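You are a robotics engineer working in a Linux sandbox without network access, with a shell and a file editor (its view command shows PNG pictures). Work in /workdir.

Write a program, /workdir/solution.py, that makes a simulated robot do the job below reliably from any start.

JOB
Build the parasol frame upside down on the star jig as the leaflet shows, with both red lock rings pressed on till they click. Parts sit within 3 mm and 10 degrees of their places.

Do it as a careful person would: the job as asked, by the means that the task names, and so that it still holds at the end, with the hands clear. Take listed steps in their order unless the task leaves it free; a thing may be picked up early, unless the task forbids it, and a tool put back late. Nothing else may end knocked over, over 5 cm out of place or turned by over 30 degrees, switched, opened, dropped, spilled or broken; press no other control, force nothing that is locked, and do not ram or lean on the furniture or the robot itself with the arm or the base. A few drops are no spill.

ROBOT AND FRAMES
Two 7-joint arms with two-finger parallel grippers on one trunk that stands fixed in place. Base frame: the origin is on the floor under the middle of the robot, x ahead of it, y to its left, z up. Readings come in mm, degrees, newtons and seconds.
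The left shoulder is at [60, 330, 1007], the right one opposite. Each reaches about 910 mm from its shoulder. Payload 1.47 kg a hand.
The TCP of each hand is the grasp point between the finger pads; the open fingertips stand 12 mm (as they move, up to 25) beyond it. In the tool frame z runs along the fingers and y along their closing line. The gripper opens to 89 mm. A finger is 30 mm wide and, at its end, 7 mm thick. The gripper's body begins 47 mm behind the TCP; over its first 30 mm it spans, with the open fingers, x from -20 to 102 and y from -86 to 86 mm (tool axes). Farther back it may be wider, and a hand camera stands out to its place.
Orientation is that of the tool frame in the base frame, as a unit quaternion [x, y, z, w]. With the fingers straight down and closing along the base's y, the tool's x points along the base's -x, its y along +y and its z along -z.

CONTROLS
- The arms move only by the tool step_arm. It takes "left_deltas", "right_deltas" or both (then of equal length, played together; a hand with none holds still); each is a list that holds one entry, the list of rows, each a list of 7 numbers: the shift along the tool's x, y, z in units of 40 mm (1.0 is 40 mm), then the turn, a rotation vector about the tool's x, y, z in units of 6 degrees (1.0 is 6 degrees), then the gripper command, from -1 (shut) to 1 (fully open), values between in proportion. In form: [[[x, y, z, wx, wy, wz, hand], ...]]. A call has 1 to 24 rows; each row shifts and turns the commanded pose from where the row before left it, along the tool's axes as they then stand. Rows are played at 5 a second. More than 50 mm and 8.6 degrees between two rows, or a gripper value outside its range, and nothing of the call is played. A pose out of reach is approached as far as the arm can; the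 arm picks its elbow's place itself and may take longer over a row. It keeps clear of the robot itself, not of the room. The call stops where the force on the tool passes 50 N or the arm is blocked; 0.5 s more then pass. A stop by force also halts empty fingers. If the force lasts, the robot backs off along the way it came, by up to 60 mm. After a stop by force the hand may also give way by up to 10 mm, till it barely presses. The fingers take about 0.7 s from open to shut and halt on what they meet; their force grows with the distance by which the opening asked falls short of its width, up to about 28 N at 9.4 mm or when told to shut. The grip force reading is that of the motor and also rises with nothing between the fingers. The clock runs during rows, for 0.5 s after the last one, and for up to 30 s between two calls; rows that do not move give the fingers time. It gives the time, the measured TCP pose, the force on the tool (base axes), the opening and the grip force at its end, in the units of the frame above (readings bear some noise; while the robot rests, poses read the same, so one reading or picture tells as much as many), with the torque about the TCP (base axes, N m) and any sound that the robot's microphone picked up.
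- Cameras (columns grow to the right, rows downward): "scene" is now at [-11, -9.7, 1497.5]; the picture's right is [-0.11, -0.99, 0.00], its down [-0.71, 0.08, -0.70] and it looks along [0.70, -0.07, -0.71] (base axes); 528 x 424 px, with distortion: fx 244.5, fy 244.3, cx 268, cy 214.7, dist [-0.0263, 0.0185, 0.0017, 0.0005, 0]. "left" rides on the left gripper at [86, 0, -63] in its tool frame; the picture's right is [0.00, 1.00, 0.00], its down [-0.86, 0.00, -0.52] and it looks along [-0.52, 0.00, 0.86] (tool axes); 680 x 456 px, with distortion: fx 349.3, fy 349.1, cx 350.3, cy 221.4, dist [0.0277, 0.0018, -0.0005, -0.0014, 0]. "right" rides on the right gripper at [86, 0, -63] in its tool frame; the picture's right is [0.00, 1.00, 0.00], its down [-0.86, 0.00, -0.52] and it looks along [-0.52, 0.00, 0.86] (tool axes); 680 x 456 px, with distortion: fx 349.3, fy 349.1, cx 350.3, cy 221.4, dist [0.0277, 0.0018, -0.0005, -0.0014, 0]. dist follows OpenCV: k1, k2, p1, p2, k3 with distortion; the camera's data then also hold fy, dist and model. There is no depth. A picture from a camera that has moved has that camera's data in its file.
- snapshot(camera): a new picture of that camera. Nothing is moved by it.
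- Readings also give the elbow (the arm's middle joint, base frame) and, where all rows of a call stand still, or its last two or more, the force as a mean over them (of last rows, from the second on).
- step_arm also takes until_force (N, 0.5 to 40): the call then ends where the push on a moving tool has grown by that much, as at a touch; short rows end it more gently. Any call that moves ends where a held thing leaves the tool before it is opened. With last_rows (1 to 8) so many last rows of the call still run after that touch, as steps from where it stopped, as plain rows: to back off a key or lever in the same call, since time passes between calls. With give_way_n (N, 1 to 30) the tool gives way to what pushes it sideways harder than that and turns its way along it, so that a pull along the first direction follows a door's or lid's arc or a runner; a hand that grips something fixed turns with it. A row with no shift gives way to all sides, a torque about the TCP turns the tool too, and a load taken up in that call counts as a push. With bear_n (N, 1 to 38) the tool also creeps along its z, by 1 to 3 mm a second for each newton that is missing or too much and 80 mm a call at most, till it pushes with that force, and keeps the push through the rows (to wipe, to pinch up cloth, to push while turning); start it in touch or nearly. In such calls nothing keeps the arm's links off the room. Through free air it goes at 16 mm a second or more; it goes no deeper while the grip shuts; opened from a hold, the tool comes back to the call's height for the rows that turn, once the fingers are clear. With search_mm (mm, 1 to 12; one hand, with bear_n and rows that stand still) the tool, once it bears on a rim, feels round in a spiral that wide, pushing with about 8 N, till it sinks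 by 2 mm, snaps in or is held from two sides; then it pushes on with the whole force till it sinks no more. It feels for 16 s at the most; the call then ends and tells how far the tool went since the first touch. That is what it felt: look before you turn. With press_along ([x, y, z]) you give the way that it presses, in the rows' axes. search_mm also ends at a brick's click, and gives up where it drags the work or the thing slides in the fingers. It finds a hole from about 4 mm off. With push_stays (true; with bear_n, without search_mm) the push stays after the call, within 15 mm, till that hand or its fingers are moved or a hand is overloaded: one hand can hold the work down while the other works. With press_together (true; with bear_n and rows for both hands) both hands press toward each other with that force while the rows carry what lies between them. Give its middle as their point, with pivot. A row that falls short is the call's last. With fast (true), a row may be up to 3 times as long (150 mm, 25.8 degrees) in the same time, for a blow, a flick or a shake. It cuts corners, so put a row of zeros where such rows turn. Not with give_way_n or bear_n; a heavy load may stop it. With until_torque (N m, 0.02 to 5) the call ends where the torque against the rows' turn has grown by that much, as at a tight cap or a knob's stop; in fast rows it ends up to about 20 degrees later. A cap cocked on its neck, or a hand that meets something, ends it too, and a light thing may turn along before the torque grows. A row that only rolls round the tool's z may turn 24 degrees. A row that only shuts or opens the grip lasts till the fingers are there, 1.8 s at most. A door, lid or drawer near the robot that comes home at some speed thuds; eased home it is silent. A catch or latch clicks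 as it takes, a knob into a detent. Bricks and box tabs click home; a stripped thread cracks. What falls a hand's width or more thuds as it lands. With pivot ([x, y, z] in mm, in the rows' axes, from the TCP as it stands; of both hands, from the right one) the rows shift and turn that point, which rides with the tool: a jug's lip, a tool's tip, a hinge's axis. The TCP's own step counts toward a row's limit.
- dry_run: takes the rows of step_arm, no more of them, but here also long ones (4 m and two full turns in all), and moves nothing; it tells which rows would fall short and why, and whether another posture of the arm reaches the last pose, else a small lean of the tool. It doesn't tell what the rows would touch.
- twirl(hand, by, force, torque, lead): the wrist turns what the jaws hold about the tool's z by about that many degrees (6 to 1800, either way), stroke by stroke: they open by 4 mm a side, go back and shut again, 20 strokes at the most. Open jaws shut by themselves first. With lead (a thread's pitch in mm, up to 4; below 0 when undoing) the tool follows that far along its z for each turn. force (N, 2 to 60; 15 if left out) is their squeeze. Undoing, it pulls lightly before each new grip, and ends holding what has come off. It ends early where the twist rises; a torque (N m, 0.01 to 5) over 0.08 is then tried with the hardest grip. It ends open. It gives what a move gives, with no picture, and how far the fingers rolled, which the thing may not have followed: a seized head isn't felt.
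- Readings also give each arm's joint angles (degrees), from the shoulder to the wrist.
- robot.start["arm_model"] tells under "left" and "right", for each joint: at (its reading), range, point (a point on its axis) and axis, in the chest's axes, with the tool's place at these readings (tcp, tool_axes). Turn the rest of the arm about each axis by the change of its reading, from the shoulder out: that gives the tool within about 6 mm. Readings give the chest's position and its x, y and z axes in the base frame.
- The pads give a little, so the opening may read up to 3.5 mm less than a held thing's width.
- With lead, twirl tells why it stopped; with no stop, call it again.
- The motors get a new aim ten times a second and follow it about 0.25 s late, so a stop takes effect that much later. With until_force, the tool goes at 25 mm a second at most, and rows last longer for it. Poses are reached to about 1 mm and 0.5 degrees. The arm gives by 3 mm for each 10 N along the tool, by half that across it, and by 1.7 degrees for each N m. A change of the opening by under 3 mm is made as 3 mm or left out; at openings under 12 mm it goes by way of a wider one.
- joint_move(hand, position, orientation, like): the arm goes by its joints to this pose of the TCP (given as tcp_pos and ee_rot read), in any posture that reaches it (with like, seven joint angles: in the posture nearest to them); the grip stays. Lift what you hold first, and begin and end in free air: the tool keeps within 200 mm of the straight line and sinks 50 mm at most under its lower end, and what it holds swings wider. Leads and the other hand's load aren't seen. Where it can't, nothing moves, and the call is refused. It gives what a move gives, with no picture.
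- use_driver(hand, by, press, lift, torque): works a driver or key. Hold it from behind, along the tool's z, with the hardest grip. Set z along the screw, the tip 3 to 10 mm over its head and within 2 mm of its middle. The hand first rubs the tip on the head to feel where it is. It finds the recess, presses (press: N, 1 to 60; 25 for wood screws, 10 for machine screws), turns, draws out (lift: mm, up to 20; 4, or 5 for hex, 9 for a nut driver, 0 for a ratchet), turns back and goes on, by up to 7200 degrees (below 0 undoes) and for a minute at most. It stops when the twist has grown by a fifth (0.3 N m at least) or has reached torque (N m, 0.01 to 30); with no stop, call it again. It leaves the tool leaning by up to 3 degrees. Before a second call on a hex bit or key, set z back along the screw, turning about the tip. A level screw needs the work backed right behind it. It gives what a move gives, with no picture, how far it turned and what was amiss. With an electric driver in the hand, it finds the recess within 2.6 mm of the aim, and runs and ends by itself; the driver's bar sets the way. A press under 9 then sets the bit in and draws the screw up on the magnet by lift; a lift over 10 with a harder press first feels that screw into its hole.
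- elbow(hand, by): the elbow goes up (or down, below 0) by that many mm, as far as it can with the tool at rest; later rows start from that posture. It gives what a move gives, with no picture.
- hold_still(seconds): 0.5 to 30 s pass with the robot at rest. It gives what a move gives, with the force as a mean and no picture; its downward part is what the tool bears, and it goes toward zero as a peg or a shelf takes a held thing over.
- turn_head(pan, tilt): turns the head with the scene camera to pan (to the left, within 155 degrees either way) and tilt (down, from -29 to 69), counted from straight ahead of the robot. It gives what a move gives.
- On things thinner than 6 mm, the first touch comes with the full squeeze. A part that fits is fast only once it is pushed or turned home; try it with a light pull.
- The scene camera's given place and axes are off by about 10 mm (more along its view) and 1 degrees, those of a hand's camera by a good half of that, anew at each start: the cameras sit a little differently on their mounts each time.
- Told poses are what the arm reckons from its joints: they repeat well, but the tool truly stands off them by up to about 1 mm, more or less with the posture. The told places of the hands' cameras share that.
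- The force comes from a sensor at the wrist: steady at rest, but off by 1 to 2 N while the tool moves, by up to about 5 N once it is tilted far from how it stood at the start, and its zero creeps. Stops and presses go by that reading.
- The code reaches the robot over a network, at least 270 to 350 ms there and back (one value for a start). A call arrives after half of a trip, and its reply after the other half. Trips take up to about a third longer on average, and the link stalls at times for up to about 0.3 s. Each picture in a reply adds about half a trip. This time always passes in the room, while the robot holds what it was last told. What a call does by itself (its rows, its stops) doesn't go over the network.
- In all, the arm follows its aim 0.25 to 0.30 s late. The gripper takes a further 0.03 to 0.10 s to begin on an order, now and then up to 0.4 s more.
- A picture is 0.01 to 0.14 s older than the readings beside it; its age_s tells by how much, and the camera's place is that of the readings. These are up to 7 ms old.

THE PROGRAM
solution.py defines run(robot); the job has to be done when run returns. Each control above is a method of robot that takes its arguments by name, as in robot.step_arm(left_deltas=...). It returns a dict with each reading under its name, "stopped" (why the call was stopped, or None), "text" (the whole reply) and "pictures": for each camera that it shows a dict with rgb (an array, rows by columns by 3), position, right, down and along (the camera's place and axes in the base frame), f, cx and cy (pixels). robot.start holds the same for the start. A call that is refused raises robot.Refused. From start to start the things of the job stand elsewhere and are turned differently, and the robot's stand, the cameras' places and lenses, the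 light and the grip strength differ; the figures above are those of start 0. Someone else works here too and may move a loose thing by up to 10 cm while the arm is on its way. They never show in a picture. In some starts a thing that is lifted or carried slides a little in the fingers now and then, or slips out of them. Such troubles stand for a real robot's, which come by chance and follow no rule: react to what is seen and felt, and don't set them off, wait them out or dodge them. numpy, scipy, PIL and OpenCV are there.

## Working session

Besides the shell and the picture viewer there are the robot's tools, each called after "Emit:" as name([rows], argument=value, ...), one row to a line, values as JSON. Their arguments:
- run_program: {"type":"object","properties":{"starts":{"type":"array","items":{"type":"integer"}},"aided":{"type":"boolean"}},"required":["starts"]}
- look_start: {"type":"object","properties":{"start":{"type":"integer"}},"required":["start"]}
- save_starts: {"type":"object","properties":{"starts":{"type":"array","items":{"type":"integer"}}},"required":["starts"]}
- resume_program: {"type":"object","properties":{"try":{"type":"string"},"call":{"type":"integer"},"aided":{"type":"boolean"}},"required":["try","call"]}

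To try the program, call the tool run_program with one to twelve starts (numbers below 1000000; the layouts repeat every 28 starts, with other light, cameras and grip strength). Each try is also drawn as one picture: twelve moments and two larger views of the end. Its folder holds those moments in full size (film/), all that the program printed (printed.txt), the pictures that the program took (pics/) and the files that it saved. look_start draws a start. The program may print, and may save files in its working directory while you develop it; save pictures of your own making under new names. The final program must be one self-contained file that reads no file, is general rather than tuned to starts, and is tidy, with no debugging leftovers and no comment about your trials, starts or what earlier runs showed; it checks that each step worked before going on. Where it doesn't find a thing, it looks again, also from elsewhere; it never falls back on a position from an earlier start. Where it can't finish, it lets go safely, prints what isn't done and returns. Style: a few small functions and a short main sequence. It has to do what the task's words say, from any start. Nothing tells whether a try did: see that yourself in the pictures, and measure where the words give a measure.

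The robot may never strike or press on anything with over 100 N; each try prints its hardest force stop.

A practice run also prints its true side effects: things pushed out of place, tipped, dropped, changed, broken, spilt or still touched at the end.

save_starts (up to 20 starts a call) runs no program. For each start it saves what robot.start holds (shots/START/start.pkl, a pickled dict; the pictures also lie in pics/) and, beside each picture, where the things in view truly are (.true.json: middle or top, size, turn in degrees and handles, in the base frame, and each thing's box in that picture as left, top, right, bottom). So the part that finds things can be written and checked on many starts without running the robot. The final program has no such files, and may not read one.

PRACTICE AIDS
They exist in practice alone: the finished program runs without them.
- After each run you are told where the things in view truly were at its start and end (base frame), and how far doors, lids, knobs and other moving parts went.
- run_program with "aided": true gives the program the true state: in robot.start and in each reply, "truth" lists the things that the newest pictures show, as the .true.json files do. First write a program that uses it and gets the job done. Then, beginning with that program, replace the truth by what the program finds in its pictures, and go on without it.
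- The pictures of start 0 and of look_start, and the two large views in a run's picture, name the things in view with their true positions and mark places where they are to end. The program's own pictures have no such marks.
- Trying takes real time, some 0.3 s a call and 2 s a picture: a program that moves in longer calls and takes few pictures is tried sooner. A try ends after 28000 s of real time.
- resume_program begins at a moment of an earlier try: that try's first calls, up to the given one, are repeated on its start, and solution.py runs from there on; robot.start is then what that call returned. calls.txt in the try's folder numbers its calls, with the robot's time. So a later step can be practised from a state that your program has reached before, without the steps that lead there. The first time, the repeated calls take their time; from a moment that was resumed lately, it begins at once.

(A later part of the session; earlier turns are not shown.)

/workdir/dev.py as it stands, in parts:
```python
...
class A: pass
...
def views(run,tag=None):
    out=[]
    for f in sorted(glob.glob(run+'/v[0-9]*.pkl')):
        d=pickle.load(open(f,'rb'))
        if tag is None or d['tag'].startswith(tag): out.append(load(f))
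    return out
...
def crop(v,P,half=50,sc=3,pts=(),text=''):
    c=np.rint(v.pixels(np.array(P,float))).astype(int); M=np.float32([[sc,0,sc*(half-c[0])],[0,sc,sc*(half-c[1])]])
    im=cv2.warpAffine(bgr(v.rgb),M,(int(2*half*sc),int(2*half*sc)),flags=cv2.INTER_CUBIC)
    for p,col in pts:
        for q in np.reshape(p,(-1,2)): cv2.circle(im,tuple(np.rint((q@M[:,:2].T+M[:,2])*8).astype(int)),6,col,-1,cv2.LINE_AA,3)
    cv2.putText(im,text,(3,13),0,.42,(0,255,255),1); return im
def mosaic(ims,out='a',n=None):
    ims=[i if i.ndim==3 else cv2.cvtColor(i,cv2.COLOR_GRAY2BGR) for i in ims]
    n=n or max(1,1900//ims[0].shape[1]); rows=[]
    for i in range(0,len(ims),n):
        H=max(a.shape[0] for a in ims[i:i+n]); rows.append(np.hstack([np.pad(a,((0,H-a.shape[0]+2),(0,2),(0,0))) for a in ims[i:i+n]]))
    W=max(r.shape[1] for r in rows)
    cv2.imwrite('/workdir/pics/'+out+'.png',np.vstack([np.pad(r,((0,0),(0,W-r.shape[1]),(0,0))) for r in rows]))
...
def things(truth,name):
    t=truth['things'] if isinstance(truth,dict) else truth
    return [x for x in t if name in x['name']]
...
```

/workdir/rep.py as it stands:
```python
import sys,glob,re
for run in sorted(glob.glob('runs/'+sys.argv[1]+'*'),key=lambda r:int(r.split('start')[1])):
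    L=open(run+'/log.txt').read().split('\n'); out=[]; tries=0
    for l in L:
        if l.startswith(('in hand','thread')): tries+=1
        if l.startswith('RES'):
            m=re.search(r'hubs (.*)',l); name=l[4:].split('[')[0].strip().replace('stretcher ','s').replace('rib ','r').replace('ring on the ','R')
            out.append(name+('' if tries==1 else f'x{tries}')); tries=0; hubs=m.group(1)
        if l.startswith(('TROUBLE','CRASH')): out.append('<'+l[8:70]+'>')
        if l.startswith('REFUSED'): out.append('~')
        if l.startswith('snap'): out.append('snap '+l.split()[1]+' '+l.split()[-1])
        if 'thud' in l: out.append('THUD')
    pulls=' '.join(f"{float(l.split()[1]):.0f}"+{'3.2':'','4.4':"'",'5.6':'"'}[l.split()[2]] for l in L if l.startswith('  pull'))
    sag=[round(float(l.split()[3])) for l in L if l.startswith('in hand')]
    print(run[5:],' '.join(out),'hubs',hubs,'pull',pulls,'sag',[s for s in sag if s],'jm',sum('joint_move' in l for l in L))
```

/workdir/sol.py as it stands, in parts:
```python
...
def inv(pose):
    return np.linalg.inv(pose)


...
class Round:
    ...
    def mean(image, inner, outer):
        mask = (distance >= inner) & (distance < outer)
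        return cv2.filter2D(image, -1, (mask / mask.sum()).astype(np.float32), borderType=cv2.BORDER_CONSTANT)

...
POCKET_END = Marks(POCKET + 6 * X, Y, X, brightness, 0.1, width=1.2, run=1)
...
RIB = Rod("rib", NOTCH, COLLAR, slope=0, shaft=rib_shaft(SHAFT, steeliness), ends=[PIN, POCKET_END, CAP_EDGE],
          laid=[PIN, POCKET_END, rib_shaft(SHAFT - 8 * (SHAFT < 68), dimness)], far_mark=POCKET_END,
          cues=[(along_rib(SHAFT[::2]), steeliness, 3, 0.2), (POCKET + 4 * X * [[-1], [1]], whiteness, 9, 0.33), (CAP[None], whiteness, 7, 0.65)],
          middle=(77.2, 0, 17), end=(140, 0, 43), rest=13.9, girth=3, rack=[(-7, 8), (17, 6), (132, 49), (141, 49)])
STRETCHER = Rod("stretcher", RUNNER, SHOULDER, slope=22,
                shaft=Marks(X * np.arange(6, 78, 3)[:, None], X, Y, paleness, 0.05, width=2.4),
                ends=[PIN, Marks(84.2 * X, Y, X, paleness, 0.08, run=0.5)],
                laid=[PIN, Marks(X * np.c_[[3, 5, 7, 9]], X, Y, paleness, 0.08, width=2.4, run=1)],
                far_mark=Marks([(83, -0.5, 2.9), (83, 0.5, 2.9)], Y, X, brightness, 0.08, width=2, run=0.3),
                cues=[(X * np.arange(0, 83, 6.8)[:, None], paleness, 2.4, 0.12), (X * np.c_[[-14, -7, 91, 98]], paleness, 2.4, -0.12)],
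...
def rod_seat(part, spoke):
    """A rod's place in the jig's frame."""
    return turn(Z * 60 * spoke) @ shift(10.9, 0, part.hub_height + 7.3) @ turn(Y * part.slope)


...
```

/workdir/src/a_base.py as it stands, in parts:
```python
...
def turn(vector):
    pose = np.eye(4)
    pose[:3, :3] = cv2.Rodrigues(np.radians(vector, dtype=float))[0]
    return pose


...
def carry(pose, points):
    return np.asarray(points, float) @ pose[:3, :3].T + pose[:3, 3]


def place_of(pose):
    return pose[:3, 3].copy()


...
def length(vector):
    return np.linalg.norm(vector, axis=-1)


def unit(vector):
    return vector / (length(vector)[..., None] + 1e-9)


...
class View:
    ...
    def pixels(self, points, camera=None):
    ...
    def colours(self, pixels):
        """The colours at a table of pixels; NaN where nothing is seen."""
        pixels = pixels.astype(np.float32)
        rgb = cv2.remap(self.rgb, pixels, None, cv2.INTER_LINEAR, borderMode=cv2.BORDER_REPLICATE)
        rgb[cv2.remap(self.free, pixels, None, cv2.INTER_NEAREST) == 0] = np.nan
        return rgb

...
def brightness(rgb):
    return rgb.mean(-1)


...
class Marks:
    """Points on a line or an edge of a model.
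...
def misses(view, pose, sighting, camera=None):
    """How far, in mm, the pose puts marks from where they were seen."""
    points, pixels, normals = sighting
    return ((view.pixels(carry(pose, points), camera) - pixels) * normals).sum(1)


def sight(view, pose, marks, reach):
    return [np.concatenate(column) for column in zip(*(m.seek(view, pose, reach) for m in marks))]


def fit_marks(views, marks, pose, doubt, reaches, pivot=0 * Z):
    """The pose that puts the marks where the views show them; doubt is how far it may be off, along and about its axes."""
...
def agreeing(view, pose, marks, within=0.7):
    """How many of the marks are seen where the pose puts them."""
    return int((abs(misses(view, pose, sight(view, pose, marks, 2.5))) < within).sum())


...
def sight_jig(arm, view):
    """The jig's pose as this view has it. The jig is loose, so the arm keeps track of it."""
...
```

```bash
cd /workdir; python3 rep.py 044; awk '/CHECK stretcher6/{f=1} f' runs/044_start71/log.txt | cut -c1-230 | tail -60
```

```text
044_start53 notch r1 r2 r3 r4 r5 r6 Rnotch snap True 18.6] runner s1 s2 s3x5 s4 s5 s6 Rrunner snap True 17.8] hubs [1, 0] pull 4 3 5 4 6 3 7 5 5 3 3 3 3 8 4 4 sag [-1] jm 6
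044_start71 notch r1 r2 r3 r4 r5 r6 Rnotch snap True 16.9] runner s1 s2 s3 s4 s5 s6 Rrunner snap True 18.4] <lock ring the right arm did not get to [559.  32. 894.]> snap False 36.1] <lock ring the right arm did not get to [559.  31. 894.]> snap False 37.5] <lock ring it did not click> hubs [0, 3] pull 6 3 2 3 4 7 5 4 3' 6 5 5 sag [-4] jm 9
044_start75 <notch the left arm did not get to [493. 120. 867.]> notch r1 r2 r3 r4 r5 r6 Rnotch snap True 16.8] runner s1 s2 s3 s4 s5 s6 Rrunner snap True 19.8] hubs [-1, -2] pull 4 3 6 3 5 6 5 5 3 5 4 3 sag [-2] jm 3
044_start76 notch r1 r2 r3 r4 r5 r6 <ring the fingers are empty> Rnotch snap True 19.3] runner s1 s2 s3 s4 s5 s6 Rrunner snap True 19.2] hubs [1, 0] pull 3 4 8 4 3 4' 10 4 5 8 4 4 sag [-2] jm 8
#525 step_arm right n=14 {'until_force': 4} t=1063.3 [559.7, 30.9, 856.7] F [-0.7, -0.5, -0.3] w 22.5 gf 0.3 j [1, 30, 29, 110, -126, 2, 107] stopped in row 14 (right hand): the force on the tool change 
#526 step_arm right n=5  t=1065.2 [559.8, 31.3, 856.4] F [-1.3, -1.7, 3.9] w 22.5 gf 0.2 j [1, 30, 30, 110, -126, 2, 107]  
#527 step_arm right n=5  t=1067.0 [559.4, 31.6, 856.0] F [-1.1, -0.6, 7.9] w 22.5 gf 0.7 j [0, 30, 31, 110, -128, 2, 108]  
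#528 step_arm right n=5  t=1068.8 [559.2, 31.8, 855.6] F [-2.5, -2.2, 12.6] w 22.5 gf 0.0 j [-1, 31, 32, 110, -128, 3, 108]  
#529 step_arm right n=5  t=1070.6 [559.2, 31.7, 855.6] F [-1.7, -1.4, 16.3] w 22.5 gf 0.6 j [-1, 31, 32, 110, -129, 3, 108]  
#530 step_arm right n=5  t=1072.5 [558.6, 31.7, 854.5] F [-2.2, -2.2, 18.4] w 22.8 gf 1.4 j [-1, 31, 32, 111, -129, 3, 109]  ['heard: snap']
snap True [-2.2 -2.2 18.4]
#531 step_arm right n=12  t=1074.0 [558.6, 30.7, 862.3] F [-0.5, -0.5, -1.3] w 21.6 gf 0.0 j [1, 29, 29, 111, -124, 1, 106] stopped in row 5 (right hand): the held thing left the tool; 
TROUBLE lock ring the right arm did not get to [559.  32. 894.]
#532 step_arm right n=2  t=1075.5 [558.2, 31.1, 862.3] F [-0.6, -0.6, -0.9] w 31.5 gf 0.0 j [1, 29, 30, 111, -125, 1, 106]  
#533 step_arm right n=7  t=1077.7 [558.8, 30.7, 924.5] F [-0.6, -0.2, -1.0] w 31.5 gf 0.0 j [12, 18, 15, 121, -70, -7, 57]  
#534 step_arm right n=7  t=1080.4 [532.5, 11.4, 977.8] F [-0.7, -0.3, -0.9] w 88.8 gf 0.0 j [-32, 11, 69, 123, -22, 24, 16]  
#535 look v127 right check
#536 step_arm right n=7  t=1083.8 [560.2, 31.3, 925.1] F [-0.6, -0.3, -1.2] w 22.5 gf 0.2 j [7, 18, 21, 122, -62, -5, 48]  
#537 step_arm right n=4  t=1085.4 [560.9, 31.1, 890.3] F [-0.7, -0.3, -1.1] w 22.5 gf 0.0 j [42, 23, -20, 120, -69, -18, 62]  
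#538 look v128 right press
#539 step_arm right n=4  t=1087.6 [559.8, 31.0, 890.7] F [-0.7, -0.2, -1.1] w 22.5 gf 0.2 j [42, 23, -20, 120, -69, -17, 62]  
#540 step_arm right n=14 {'until_force': 4} t=1091.4 [559.5, 31.7, 855.6] F [-1.0, -0.7, -0.5] w 22.5 gf 0.0 j [54, 29, -31, 123, -53, -25, 51] stopped in row 14 (right hand): the force on the tool change 
#541 step_arm right n=5  t=1093.2 [559.5, 31.5, 855.3] F [-0.9, -0.3, 3.2] w 22.5 gf 0.9 j [54, 30, -32, 123, -52, -26, 51]  
#542 step_arm right n=5  t=1095.1 [559.5, 31.5, 855.1] F [-1.3, 0.0, 7.3] w 22.5 gf 0.3 j [55, 30, -32, 123, -51, -26, 50]  
#543 step_arm right n=5  t=1096.9 [559.5, 31.6, 854.7] F [-2.9, -1.3, 11.9] w 22.5 gf 0.1 j [55, 30, -32, 123, -51, -27, 50]  
#544 step_arm right n=5  t=1098.8 [559.3, 31.5, 854.5] F [-2.6, -2.1, 15.4] w 22.5 gf 0.6 j [56, 30, -33, 124, -50, -27, 49]  
#545 step_arm right n=5  t=1100.6 [559.2, 31.5, 854.4] F [-2.9, -2.4, 19.1] w 22.5 gf 0.4 j [57, 31, -34, 124, -49, -28, 48]  
#546 step_arm right n=5  t=1102.4 [559.1, 31.3, 854.2] F [-2.4, -1.7, 22.3] w 22.8 gf 0.8 j [57, 31, -34, 124, -48, -29, 48]  
#547 step_arm right n=5  t=1104.3 [559.3, 31.3, 854.1] F [-3.9, -3.2, 26.5] w 22.8 gf 1.0 j [58, 31, -35, 124, -47, -29, 48]  
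#548 step_arm right n=5  t=1106.7 [559.1, 31.0, 853.8] F [-2.0, -1.5, 29.4] w 22.5 gf 4.0 j [58, 32, -35, 125, -46, -30, 47]  
#549 step_arm right n=5  t=1108.6 [559.1, 31.0, 853.8] F [-2.9, -2.4, 32.4] w 22.5 gf 3.7 j [58, 32, -36, 125, -46, -30, 46]  
#550 step_arm right n=5  t=1110.5 [558.9, 30.8, 853.6] F [-2.2, -1.6, 36.1] w 22.5 gf 3.6 j [59, 32, -36, 125, -45, -31, 46]  
snap False [-2.2 -1.6 36.1]
#551 step_arm right n=14  t=1112.4 [558.1, 30.2, 861.5] F [-1.0, -0.7, -1.3] w 21.6 gf 0.2 j [58, 30, -35, 126, -46, -30, 46] stopped in row 7 (right hand): the held thing left the tool; 
TROUBLE lock ring the right arm did not get to [559.  31. 894.]
#552 step_arm right n=2  t=1113.9 [558.2, 30.1, 861.5] F [-0.8, -0.6, -1.5] w 31.5 gf 0.1 j [58, 30, -35, 126, -46, -30, 46]  
#553 step_arm right n=7  t=1116.1 [558.3, 29.9, 925.7] F [-0.9, -0.5, -1.1] w 31.5 gf 0.2 j [43, 18, -20, 122, -66, -18, 59]  
#554 step_arm right n=7  t=1119.5 [532.1, 11.8, 978.0] F [-0.8, -0.5, -1.0] w 88.8 gf 0.1 j [-17, 6, 53, 123, -11, 22, 8]  
#555 look v129 right check
#556 step_arm right n=7  t=1122.9 [560.5, 30.6, 925.6] F [-0.8, -0.7, -1.5] w 21.6 gf 0.1 j [13, 16, 16, 126, -44, -8, 32]  
#557 step_arm right n=4  t=1124.6 [561.0, 30.2, 891.0] F [-0.9, -0.5, -1.2] w 21.6 gf 0.1 j [30, 20, -2, 126, -41, -14, 32]  
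#558 look v130 right press
#559 step_arm right n=4  t=1126.7 [559.8, 31.4, 890.2] F [-0.5, -0.3, -1.1] w 21.6 gf 0.1 j [31, 20, -3, 126, -40, -15, 32]  
#560 step_arm right n=14 {'until_force': 4} t=1130.4 [560.0, 31.4, 855.3] F [-1.0, -0.4, -0.8] w 21.9 gf 0.2 j [38, 26, -11, 127, -34, -20, 28] stopped in row 14 (right hand): the force on the tool change 
#561 step_arm right n=5  t=1132.3 [560.2, 31.1, 855.1] F [-2.6, -1.2, 3.6] w 21.9 gf 0.3 j [39, 26, -11, 127, -34, -21, 28]  
#562 step_arm right n=5  t=1134.1 [560.1, 30.9, 855.0] F [-2.1, -0.1, 6.4] w 21.9 gf 0.4 j [39, 26, -12, 127, -34, -22, 27]  
#563 step_arm right n=5  t=1136.0 [560.0, 30.9, 854.8] F [-4.0, -1.6, 10.5] w 21.9 gf 0.2 j [40, 26, -12, 127, -33, -22, 27]  
#564 step_arm right n=5  t=1137.8 [559.9, 31.0, 854.7] F [-3.6, -2.3, 14.1] w 21.9 gf 0.0 j [40, 26, -13, 127, -33, -23, 27]  
#565 step_arm right n=5  t=1139.7 [559.7, 30.9, 854.6] F [-3.2, -1.9, 17.1] w 21.9 gf 0.6 j [41, 27, -13, 128, -32, -23, 26]  
#566 step_arm right n=5  t=1141.5 [559.6, 30.8, 854.4] F [-3.5, -2.2, 20.7] w 21.9 gf 0.7 j [41, 27, -14, 128, -31, -24, 26]  
#567 step_arm right n=5  t=1143.4 [559.5, 30.7, 854.3] F [-2.7, -1.6, 23.9] w 21.9 gf 0.8 j [42, 27, -14, 128, -31, -25, 26]  
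#568 step_arm right n=5  t=1145.2 [559.4, 30.5, 854.1] F [-2.8, -2.6, 27.2] w 21.9 gf 0.5 j [42, 27, -14, 128, -30, -25, 25]  
#569 step_arm right n=5  t=1147.1 [559.4, 30.4, 854.0] F [-3.9, -2.5, 31.1] w 22.5 gf 1.4 j [42, 27, -15, 128, -30, -26, 25]  
#570 step_arm right n=5  t=1148.9 [559.3, 30.3, 853.9] F [-3.5, -1.5, 34.1] w 22.5 gf 1.8 j [43, 28, -15, 128, -30, -27, 25]  
#571 step_arm right n=5  t=1150.8 [559.1, 30.2, 853.7] F [-3.3, -2.3, 37.5] w 22.5 gf 2.1 j [43, 28, -16, 129, -29, -27, 24]  
snap False [-3.3 -2.3 37.5]
#572 step_arm right n=15  t=1154.6 [559.6, 29.6, 892.9] F [-1.0, -0.6, -1.2] w 21.6 gf 0.0 j [39, 21, -12, 129, -33, -21, 26]  
TROUBLE lock ring it did not click
#573 step_arm right n=2  t=1156.1 [559.5, 29.6, 892.6] F [-0.9, -0.5, -0.9] w 31.5 gf 0.1 j [39, 21, -12, 129, -33, -21, 26]  
#574 step_arm right n=5  t=1157.9 [559.2, 30.2, 924.6] F [-1.0, -0.2, -1.3] w 31.5 gf 0.1 j [32, 16, -4, 128, -39, -16, 30]  
#575 step_arm right n=7  t=1160.6 [531.6, 11.4, 976.9] F [-1.1, -0.4, -1.2] w 88.5 gf 0.0 j [-23, 7, 59, 124, -14, 22, 10]  
#576 look v131 right check
#577 step_arm left n=3  t=1162.6 [400.1, 499.7, 1020.1] F [0.2, 0.9, 0.4] w 21.6 gf 0.1 j [-24, -19, -2, 127, -1, 72, -26]  
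#578 step_arm right n=16  t=1166.7 [398.7, -499.2, 1020.8] F [-0.5, 0.1, -0.5] w 88.5 gf 0.1 j [-49, -21, 19, 128, 7, 72, -33]  
```

```bash
cd /workdir && grep -B16 -A8 TROUBLE runs/044_start75/log.txt | cut -c1-260; echo; awk '/RES stretcher 2/{f=1} /RES stretcher 3/{f=0} f' runs/044_start53/log.txt | grep -v "^#[0-9]* look" | cut -c1-200 | tail -62
```

```text
#34 step_arm left n=24  t=84.2 [500.7, 218.0, 924.6] F [-1.0, 0.0, -0.6] w 17.3 gf 24.0 j [10, -13, 3, 147, 22, 22, 41]  
#35 step_arm left n=14  t=87.9 [558.3, 89.4, 925.0] F [-1.7, -0.1, -0.8] w 17.3 gf 23.8 j [47, 8, -16, 123, 136, 0, -133]  
#36 step_arm left n=4  t=89.6 [559.0, 89.1, 904.2] F [-1.8, -0.2, -0.8] w 17.3 gf 24.2 j [49, 10, -19, 123, 143, 3, -140]  
#37 look v011 left inhand notch
in_hand [ 0.1   0.06 -0.54  0.11  0.07  0.08] 0.057293307
#38 step_arm left n=4  t=92.1 [558.3, 89.1, 898.8] F [-1.7, -0.3, -0.9] w 17.3 gf 23.8 j [50, 11, -20, 124, 144, 4, -141]  
#39 step_arm left n=3  t=93.6 [558.0, 90.3, 898.8] F [-1.7, -0.2, -0.8] w 17.3 gf 24.2 j [50, 11, -20, 124, 144, 4, -141]  
#40 step_arm left n=3  t=95.1 [558.3, 89.1, 899.1] F [-1.6, -0.2, -0.7] w 17.3 gf 24.1 j [50, 11, -20, 124, 144, 4, -141]  
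#41 step_arm left n=24 {'until_force': 6} t=100.8 [558.9, 89.3, 851.1] F [-1.8, -0.1, -0.8] w 17.3 gf 24.1 j [53, 17, -25, 125, 152, 11, -148]  
#42 step_arm left n=24 {'until_force': 6} t=106.5 [558.5, 89.7, 803.6] F [-1.7, -0.2, -0.8] w 17.3 gf 23.5 j [54, 24, -27, 125, 157, 18, -150]  
#43 step_arm left n=4 {'until_force': 6} t=108.4 [558.4, 89.2, 799.9] F [-1.8, -0.3, -0.5] w 17.3 gf 23.0 j [54, 25, -27, 125, 157, 19, -150] stopped in row 4 (left hand): the force on the tool changed  
thread 0 4.161862053335662 [558.4  89.2 799.9] [-1.8 -0.3 -0.5]
#44 step_arm left n=2  t=109.9 [558.5, 89.2, 799.8] F [-1.8, -0.2, -0.8] w 27.2 gf 0.0 j [54, 25, -27, 125, 157, 19, -150]  
#45 step_arm left n=5  t=111.7 [558.4, 89.6, 829.6] F [-1.8, -0.2, -1.0] w 27.2 gf 0.1 j [54, 20, -27, 125, 154, 14, -148]  
#46 step_arm left n=10  t=115.5 [494.3, 120.8, 924.3] F [-1.9, -0.1, -0.9] w 88.7 gf 0.0 j [23, -4, 4, 134, 175, 0, -174]  
#47 step_arm left n=5  t=118.3 [494.4, 122.4, 887.2] F [-1.8, -0.3, -0.8] w 88.7 gf 0.1 j [20, 0, 6, 137, 176, 7, -176]  
TROUBLE notch the left arm did not get to [493. 120. 867.]
#48 step_arm left n=2  t=119.6 [494.3, 122.4, 887.1] F [-1.8, -0.3, -0.8] w 88.7 gf 0.2 j [20, 0, 6, 137, 176, 7, -176]  
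#49 step_arm left n=5  t=121.5 [493.9, 122.4, 924.6] F [-1.8, -0.2, -1.1] w 88.7 gf 0.0 j [10, -5, 18, 135, 169, 0, -167]  
#50 step_arm left n=7  t=125.2 [527.9, 103.8, 978.0] F [-1.3, -0.1, -0.9] w 88.7 gf 0.0 j [-53, -32, 75, 132, 57, 36, -40]  
#51 look v012 left check
#52 step_arm left n=7  t=128.1 [493.0, 120.6, 925.0] F [-1.8, -0.2, -0.9] w 88.7 gf 0.1 j [-43, -27, 77, 144, 123, 15, -100]  
#53 step_arm left n=5  t=130.0 [493.1, 121.3, 867.4] F [-1.8, -0.1, -0.6] w 88.7 gf 0.0 j [-60, -35, 93, 145, 139, 24, -110]  
#54 look v013 left after notch
on_post [ 0.51 -0.52 13.92  0.    0.   60.69] 0.09168023

on_spoke [0.1  0.1  1.48] [1. 1.] [0, 0]
#454 step_arm right n=8  t=934.5 [563.4, 36.9, 929.1] F [-0.5, -0.1, 0.3] w 88.5 gf 0.0 j [0, 19, 37, 116, -29, 20, 21]  
on_spoke [ 0.1  -0.01  1.14] [1. 1. 1.] [0, 0, 0]
hub_yaw 0.5282676503123653
plan [ 33.81   0.    20.33 169.14  -0.    61.56] [ 0.  0.  0.  0. -2.  0.]
#456 step_arm right n=22  t=941.3 [571.7, 9.5, 925.3] F [-0.6, 0.0, 0.2] w 15.2 gf 0.1 j [-5, 54, 60, 67, -28, 86, -103]  
#457 step_arm right n=5  t=943.1 [571.6, 9.7, 867.5] F [-0.5, 0.0, 0.2] w 15.2 gf 0.0 j [-6, 56, 58, 73, -30, 78, -103]  
#458 step_arm right n=4  t=944.9 [571.5, 10.3, 842.3] F [-0.7, 0.0, 0.2] w 15.2 gf 0.0 j [-6, 58, 57, 75, -31, 75, -103]  
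#459 step_arm right n=7 {'until_force': 3} t=947.1 [572.4, 9.6, 822.2] F [-0.8, -0.1, 0.4] w 15.2 gf 0.1 j [-6, 60, 56, 75, -31, 73, -103]  
#460 step_arm right n=2  t=948.6 [572.4, 9.7, 822.4] F [-0.7, -0.1, 0.4] w 1.9 gf 24.3 j [-6, 60, 56, 75, -31, 73, -103]  
#462 step_arm right n=7  t=951.5 [571.6, 9.6, 882.3] F [-0.6, 0.1, 0.3] w 1.9 gf 24.1 j [-7, 56, 60, 72, -30, 80, -103]  
#463 step_arm right n=7  t=953.7 [572.8, 9.5, 925.7] F [-0.8, 0.0, 0.2] w 1.9 gf 24.5 j [-5, 55, 60, 65, -27, 87, -104]  
#465 step_arm right n=6  t=956.4 [571.8, 9.6, 844.1] F [-0.6, 0.0, 0.1] w 1.9 gf 24.3 j [-6, 59, 58, 72, -29, 77, -104]  
in hand 0.07432755384212442 0
#467 step_arm right n=5  t=958.9 [571.7, 9.8, 833.8] F [-0.6, 0.2, 0.2] w 1.9 gf 24.2 j [-6, 60, 57, 73, -29, 76, -104]  
#468 step_arm right n=4  t=960.5 [573.1, 8.9, 830.5] F [-0.7, 0.0, 0.1] w 1.9 gf 24.3 j [-6, 60, 57, 73, -30, 76, -105]  
  pin  [0.13 0.16 7.71] [-0.7  0.   0.1] 0
#469 step_arm right n=11 {'until_force': 4} t=963.6 [574.2, 9.3, 822.0] F [-0.7, 0.0, 0.3] w 1.9 gf 24.5 j [-6, 61, 56, 72, -30, 76, -105] stopped in row 11 (right hand): the force on the tool change 
  down [-0.63 -0.66 -0.77] [-0.7  0.   0.3]
#470 step_arm right n=6  t=965.6 [572.6, 9.5, 823.2] F [2.3, -1.1, -0.1] w 1.9 gf 24.1 j [-6, 61, 56, 73, -30, 75, -104]  
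  pull 3.147580779307303 3.2
#471 step_arm right n=4  t=967.3 [573.5, 9.6, 822.6] F [-0.8, -0.2, 0.2] w 1.9 gf 23.8 j [-6, 61, 56, 73, -30, 75, -105]  
#472 step_arm right n=2  t=968.8 [573.5, 9.5, 822.8] F [-0.8, -0.1, 0.2] w 12.9 gf 0.1 j [-6, 61, 56, 73, -30, 75, -105]  
#473 step_arm right n=6  t=970.8 [573.3, 9.5, 862.6] F [-0.6, 0.0, 0.2] w 12.9 gf 0.1 j [-6, 58, 57, 71, -28, 80, -105]  
#474 step_arm right n=24  t=976.7 [544.7, -16.1, 930.0] F [-0.4, 0.3, 0.5] w 88.5 gf 0.0 j [-8, 10, 40, 127, -18, 15, 14]  
#475 step_arm right n=1  t=977.8 [544.7, -15.8, 929.9] F [-0.4, 0.3, 0.4] w 88.5 gf 0.0 j [-8, 10, 40, 127, -19, 15, 14]  
on_spoke [0.29 0.07 0.15] [1.] [0]
#477 step_arm right n=7  t=980.6 [480.1, -97.5, 929.2] F [-0.6, 0.1, 0.2] w 88.5 gf 0.0 j [-7, -12, 39, 147, 27, 12, -20]  
on_spoke [-0.04  0.05  1.63] [1. 1.] [0, 0]
#479 step_arm right n=8  t=983.6 [562.6, 37.3, 928.9] F [-0.5, 0.1, 0.4] w 88.5 gf 0.0 j [-3, 20, 40, 116, -31, 20, 23]  
on_spoke [-0.07 -0.02  1.41] [1. 1. 1.] [0, 0, 0]
hub_yaw 0.16234235436942512
plan [ 38.79   3.58  20.32 164.5    3.86  44.08] [ 0.  0.  0.  0. -2.  0.]
#481 step_arm right n=22  t=990.5 [566.3, 9.3, 924.8] F [-0.7, 0.0, 0.2] w 15.2 gf 0.1 j [-18, 47, 68, 89, -36, 67, -101]  
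#482 step_arm right n=5  t=992.3 [566.2, 9.1, 865.7] F [-0.6, 0.0, 0.4] w 15.2 gf 0.0 j [-18, 51, 65, 93, -41, 61, -100]  
#483 step_arm right n=4  t=994.0 [566.7, 8.8, 841.3] F [-0.8, 0.0, 0.5] w 15.2 gf 0.0 j [-17, 53, 63, 94, -42, 58, -99]  
#484 step_arm right n=7 {'until_force': 3} t=996.2 [565.8, 8.8, 820.5] F [-0.8, 0.1, 0.3] w 15.2 gf 0.1 j [-16, 54, 62, 95, -43, 56, -99]  
#485 step_arm right n=2  t=997.9 [565.9, 8.8, 820.9] F [-0.5, 0.1, 0.9] w 2.3 gf 25.0 j [-16, 54, 62, 95, -44, 56, -99]  
#487 step_arm right n=7  t=1000.7 [566.4, 8.7, 881.2] F [-0.7, 0.2, 0.2] w 2.3 gf 24.2 j [-18, 50, 66, 92, -39, 62, -100]  
#488 step_arm right n=8  t=1003.2 [567.6, 11.6, 924.7] F [-0.7, 0.0, 0.1] w 2.3 gf 24.6 j [-8, 51, 63, 74, -35, 82, -98]  
#490 step_arm right n=6  t=1005.9 [566.7, 12.5, 842.5] F [-0.6, 0.0, 0.3] w 2.3 gf 24.5 j [-8, 55, 59, 81, -38, 72, -97]  
in hand 0.08673818268272271 0
#492 step_arm right n=5  t=1008.4 [566.8, 12.4, 832.5] F [-0.6, 0.3, 0.1] w 2.3 gf 24.9 j [-8, 56, 59, 82, -38, 71, -97]  
#493 step_arm right n=4  t=1010.1 [568.2, 11.3, 829.1] F [-0.5, 0.2, 0.3] w 1.9 gf 24.4 j [-8, 56, 58, 82, -39, 70, -97]  
#494 step_arm right n=3  t=1011.6 [568.1, 12.5, 829.1] F [-0.5, 0.2, 0.4] w 1.9 gf 24.5 j [-8, 56, 58, 81, -39, 70, -97]  
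#495 step_arm right n=3  t=1013.1 [569.1, 11.4, 829.3] F [-1.3, 0.8, 0.7] w 1.9 gf 25.0 j [-8, 56, 58, 81, -39, 70, -97]  
  pin  [-0.73 -0.02  7.46] [-1.3  0.8  0.7] 0
#496 step_arm right n=11 {'until_force': 4} t=1016.1 [569.4, 11.5, 820.7] F [-0.6, 0.1, 0.8] w 1.9 gf 24.2 j [-7, 57, 58, 82, -39, 69, -97] stopped in row 11 (right hand): the force on the tool change
  down [-0.98 -0.17 -0.86] [-0.6  0.1  0.8]
#497 step_arm right n=6  t=1018.1 [567.5, 12.4, 821.3] F [1.9, -0.8, 0.7] w 1.9 gf 24.2 j [-7, 57, 58, 82, -39, 70, -97]  
  pull 2.614418946370287 3.2
#498 step_arm right n=4  t=1019.8 [568.3, 11.5, 821.1] F [-0.6, 0.2, 0.1] w 1.9 gf 23.9 j [-7, 57, 58, 81, -39, 70, -97]  
#499 step_arm right n=2  t=1021.3 [568.4, 11.5, 821.2] F [-0.5, 0.1, 0.2] w 12.9 gf 0.0 j [-7, 57, 58, 81, -39, 70, -97]  
#500 step_arm right n=6  t=1023.4 [568.9, 11.6, 861.1] F [-0.5, 0.1, 0.1] w 12.9 gf 0.0 j [-7, 54, 59, 79, -36, 74, -98]  
#501 step_arm right n=24  t=1029.0 [543.7, -16.1, 929.4] F [-0.3, 0.2, 0.5] w 88.9 gf 0.1 j [-13, 11, 46, 127, -22, 16, 17]  
#502 step_arm right n=1  t=1030.1 [543.8, -15.8, 929.4] F [-0.3, 0.4, 0.4] w 88.9 gf 0.2 j [-14, 11, 46, 127, -22, 16, 16]  
on_spoke [-0.26  1.04  0.68] [1.] [0]
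#504 step_arm right n=7  t=1032.9 [480.7, -97.3, 929.4] F [-0.3, 0.5, 0.3] w 88.9 gf 0.1 j [-13, -13, 45, 146, 31, 13, -23]  
on_spoke [-0.43  1.03  1.48] [1. 1.] [0, 0]
#506 step_arm right n=8  t=1036.1 [563.3, 37.5, 928.9] F [-0.5, 0.2, 0.3] w 88.9 gf 0.0 j [-7, 21, 45, 115, -36, 21, 26]  
on_spoke [-0.45  0.89  1.11] [1.   1.   0.83] [0, 0, 1]
hub_yaw 1.8952766126845546
```

```bash
cd /workdir && cat > t_far.py <<'E'
from dev import *
sol.log=lambda *x:0
run=sys.argv[1]; tag=sys.argv[2]; k=int(tag.split()[-1]); part=STRETCHER if 'stre' in tag else RIB
ims=[]
for v in views('runs/'+run,tag)[:int(sys.argv[3])]:
    a=A(); a.jig=v.d['jig']; jig=sight_jig(a,v); S=jig@rod_seat(part,k)
    pose=fit_marks([v],part.laid,S,[4,0,0,0,5,3],(7,4,2),part.end)
    t=min(things(v.d['truth'],part.name),key=lambda t:length(np.array(t['centre'])-carry(S,part.middle)))
    print(v.name[-4:],carry(inv(jig@turn(Z*60*k)),t['centre']).round(1),t['foot_top_z'],t.get('tilt'),misses(v,pose,sight(v,pose,[part.far_mark],2.5)))
    ims.append(crop(v,carry(S,part.end),25,6,[(v.pixels(carry(pose,part.far_mark.points)),(0,0,255))],v.name[-4:]))
mosaic(ims,n=6)
E
python3 t_far.py 044_start53 "after stretcher 2" 12
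```

```text
v095 [51.3  0.9 52.9] [783.0, 817.0] 21 []
v096 [51.  1. 53.] [783.0, 817.0] 21 []
v097 [51.5  0.5 52.7] [783.0, 817.0] 21 []
v101 [49.9  0.9 53. ] [783.0, 817.0] 21 []
v102 [49.7  1.4 53.1] [783.0, 817.0] 21 []
v103 [49.8  0.9 52.7] [783.0, 817.0] 21 []
v107 [50.6  0.3 53. ] [783.0, 817.0] 21 []
v108 [50.3  0.7 52.9] [783.0, 817.0] 21 [2.33]
v109 [50.3  0.1 52.8] [783.0, 817.0] 21 []
v113 [50.3  0.5 52.7] [783.0, 817.0] 21 []
v114 [50.3  0.5 53. ] [783.0, 817.0] 21 []
v115 [50.6 -0.  52.8] [783.0, 817.0] 21 []
```

View /workdir/pics/a.png

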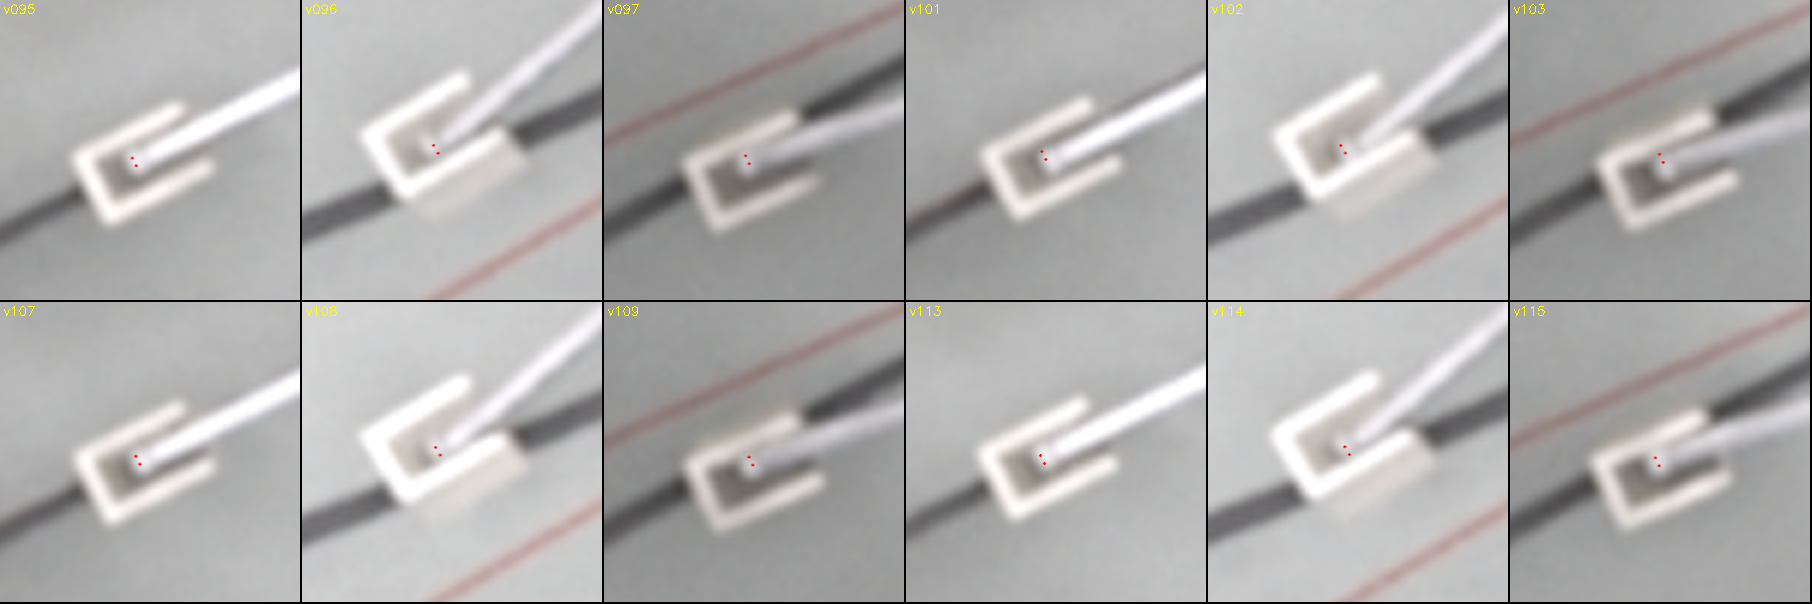

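```bash
cd /workdir && cat > t_far2.py <<'E'
from dev import *
sol.log=lambda *x:0
ims=[]; part=STRETCHER
for run in sys.argv[1:]:
  done=set()
  for v in views('runs/'+run,'after stretcher'):
    k=int(v.d['tag'].split()[-1])
    if k in done: continue
    done.add(k)
    a=A(); a.jig=v.d['jig']; jig=sight_jig(a,v); S=jig@rod_seat(part,k)
    pose=fit_marks([v],part.laid,S,[4,0,0,0,5,3],(7,4,2),part.end)
    R=jig@rod_seat(RIB,k)
    ims.append(crop(v,carry(S,part.end),22,5,[(v.pixels(carry(pose,part.far_mark.points)),(0,0,255)),(v.pixels(carry(R,POCKET_END.points)),(255,0,0))],run[-2:]+' '+str(k)+' '+str(misses(v,pose,sight(v,pose,[part.far_mark],2.5)).round(1))))
mosaic(ims,n=6)
E
python3 t_far2.py 044_start53 044_start71 044_start75 044_start76 040_start45
```

```text
(no output)
```

View /workdir/pics/a.png

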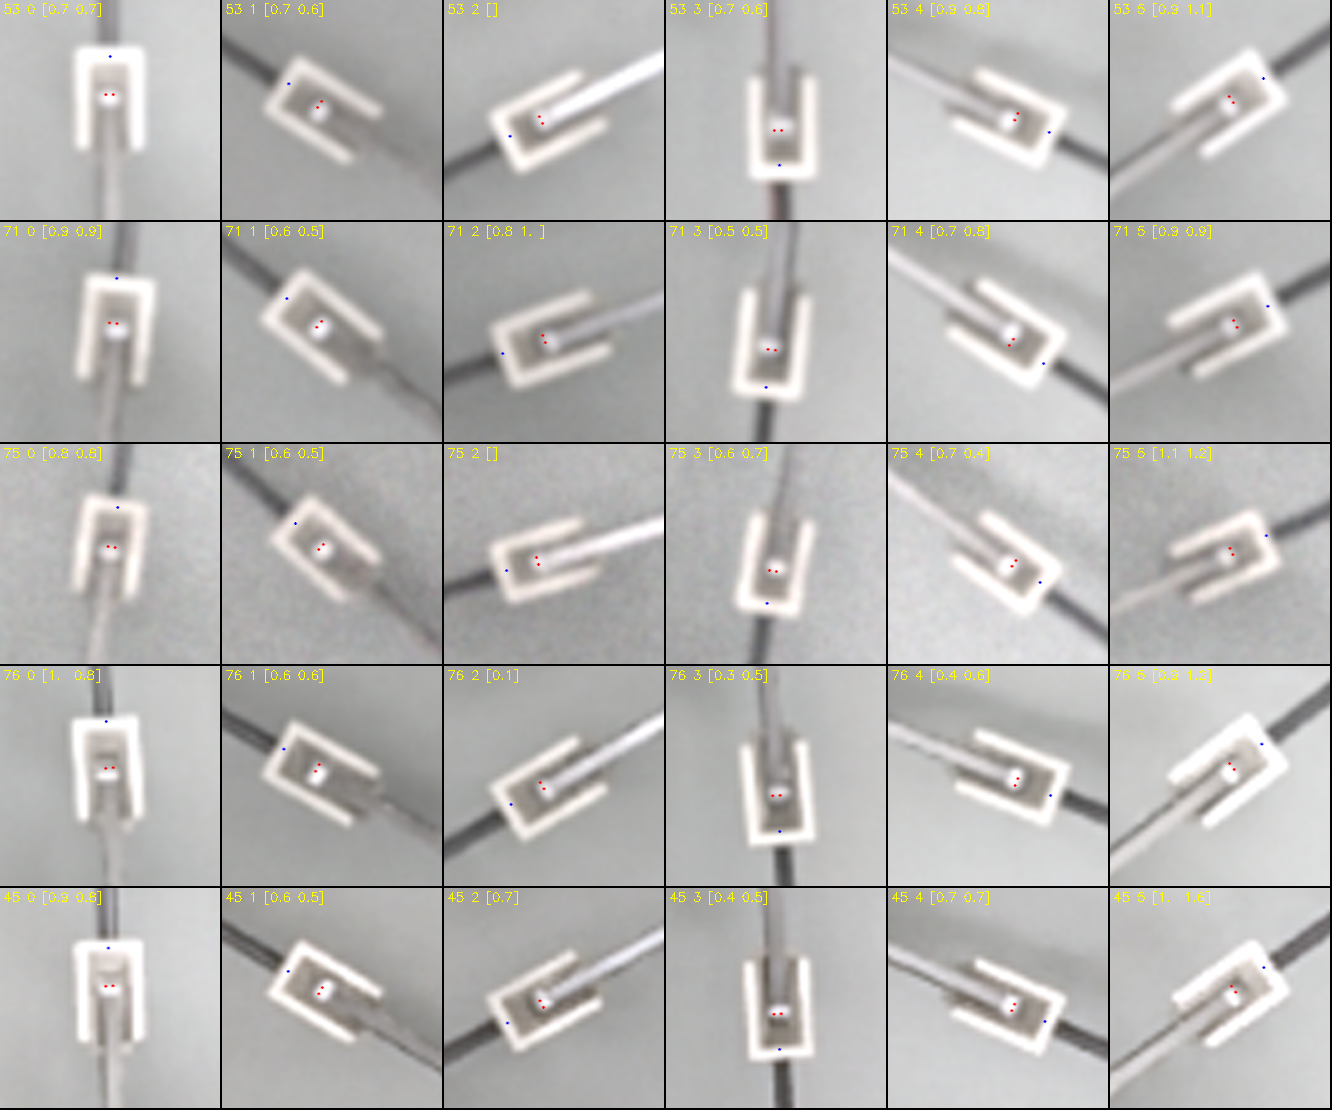

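```bash
cd /workdir && cat > t_far3.py <<'E'
from dev import *
sol.log=lambda *x:0
part=STRETCHER
edge=Marks([(83.5, -0.5, 2.9), (83.5, 0.5, 2.9)], Y, X, brightness, 0.06, run=0.3)
res={True:[],False:[]}
for run in sorted(sum((glob.glob('runs/'+r+'*') for r in sys.argv[1:]),[])):
  for v in views(run,'after '):
    t=v.d['tag'].split()
    if len(t)<3 or not v.d['truth']: continue
    k=int(t[-1]); a=A(); a.jig=v.d['jig']
    try: jig=sight_jig(a,v)
    except Trouble: continue
    S=jig@rod_seat(part,k)
    pos=t[1]=='stretcher'
    if pos:
        ts=[length(np.array(t['centre'])-carry(S,part.middle)) for t in things(v.d['truth'],part.name)]
        if not ts or min(ts)>4: continue
    pose=fit_marks([v],part.laid,S,[4,0,0,0,5,3],(7,4,2),part.end) if pos else S
    m=misses(v,pose,sight(v,pose,[edge],2.5))
    res[pos].append((agreeing(v,pose,[part.far_mark],1.5)>0,agreeing(v,pose,[edge],1.5)>0,m.mean() if len(m) else np.nan))
for p in res:
    r=np.array(res[p],float); print(p,len(r),'line',r[:,0].mean(),'edge',r[:,1].mean(),'either',np.maximum(r[:,0],r[:,1]).mean(),np.nanpercentile(r[:,2],[2,20,50,80,98]))
E
python3 t_far3.py 044 040 034 031
```

```text
True 199 line 0.678391959798995 edge 0.8793969849246231 either 0.9195979899497487 [-1.83 -0.36 -0.03  0.37  1.86]
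False 225 line 0.022222222222222223 edge 0.48 either 0.48444444444444446 [-1.72 -0.3   0.62  1.24  2.03]
```

```bash
cd /workdir && cat > t_far4.py <<'E'
from dev import *
sol.log=lambda *x:0
part=STRETCHER
out=[]
for run in sorted(sum((glob.glob('runs/'+r+'*') for r in sys.argv[1:]),[])):
  last=None
  for v in views(run,'after '):
    t=v.d['tag'].split()
    if len(t)<3 or not v.d['truth']: continue
    k=int(t[-1]); a=A(); a.jig=v.d['jig']
    try: jig=sight_jig(a,v)
    except Trouble: continue
    S=jig@rod_seat(part,k)
    pos=t[1]=='stretcher'
    if pos:
        ts=[length(np.array(t['centre'])-carry(S,part.middle)) for t in things(v.d['truth'],part.name)]
        if not ts or min(ts)>4: continue
    g=np.stack(np.meshgrid(np.arange(-20,12.1,.25),np.arange(-8,8.1,.25)),-1)
    P=carry(S,(83,0,2.9))+g[...,:1]*unit(S[:3,0]*[1,1,0])+g[...,1:]*S[:3,1]
    side=abs(carry(inv(S),place_of(v.camera))[1])
    out.append((pos,run,k,side,brightness(v.colours(v.pixels(P))),v.name))
pickle.dump(out,open('far.pkl','wb'))
rng=np.random.default_rng(0)
ims=[]
for p in(True,False):
  for s in(0,1):
    L=[o for o in out if o[0]==p and (o[3]>45)==s]; print(p,s,len(L))
    for i in rng.choice(len(L),21,replace=False): ims.append(cv2.resize((np.nan_to_num(L[i][4])*170).clip(0,255).astype(np.uint8),None,fx=2,fy=2))
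mosaic(ims,n=7)
E
python3 t_far4.py 044 040 034 031
```

```text
True 0 94
True 1 105
False 0 108
False 1 117
```

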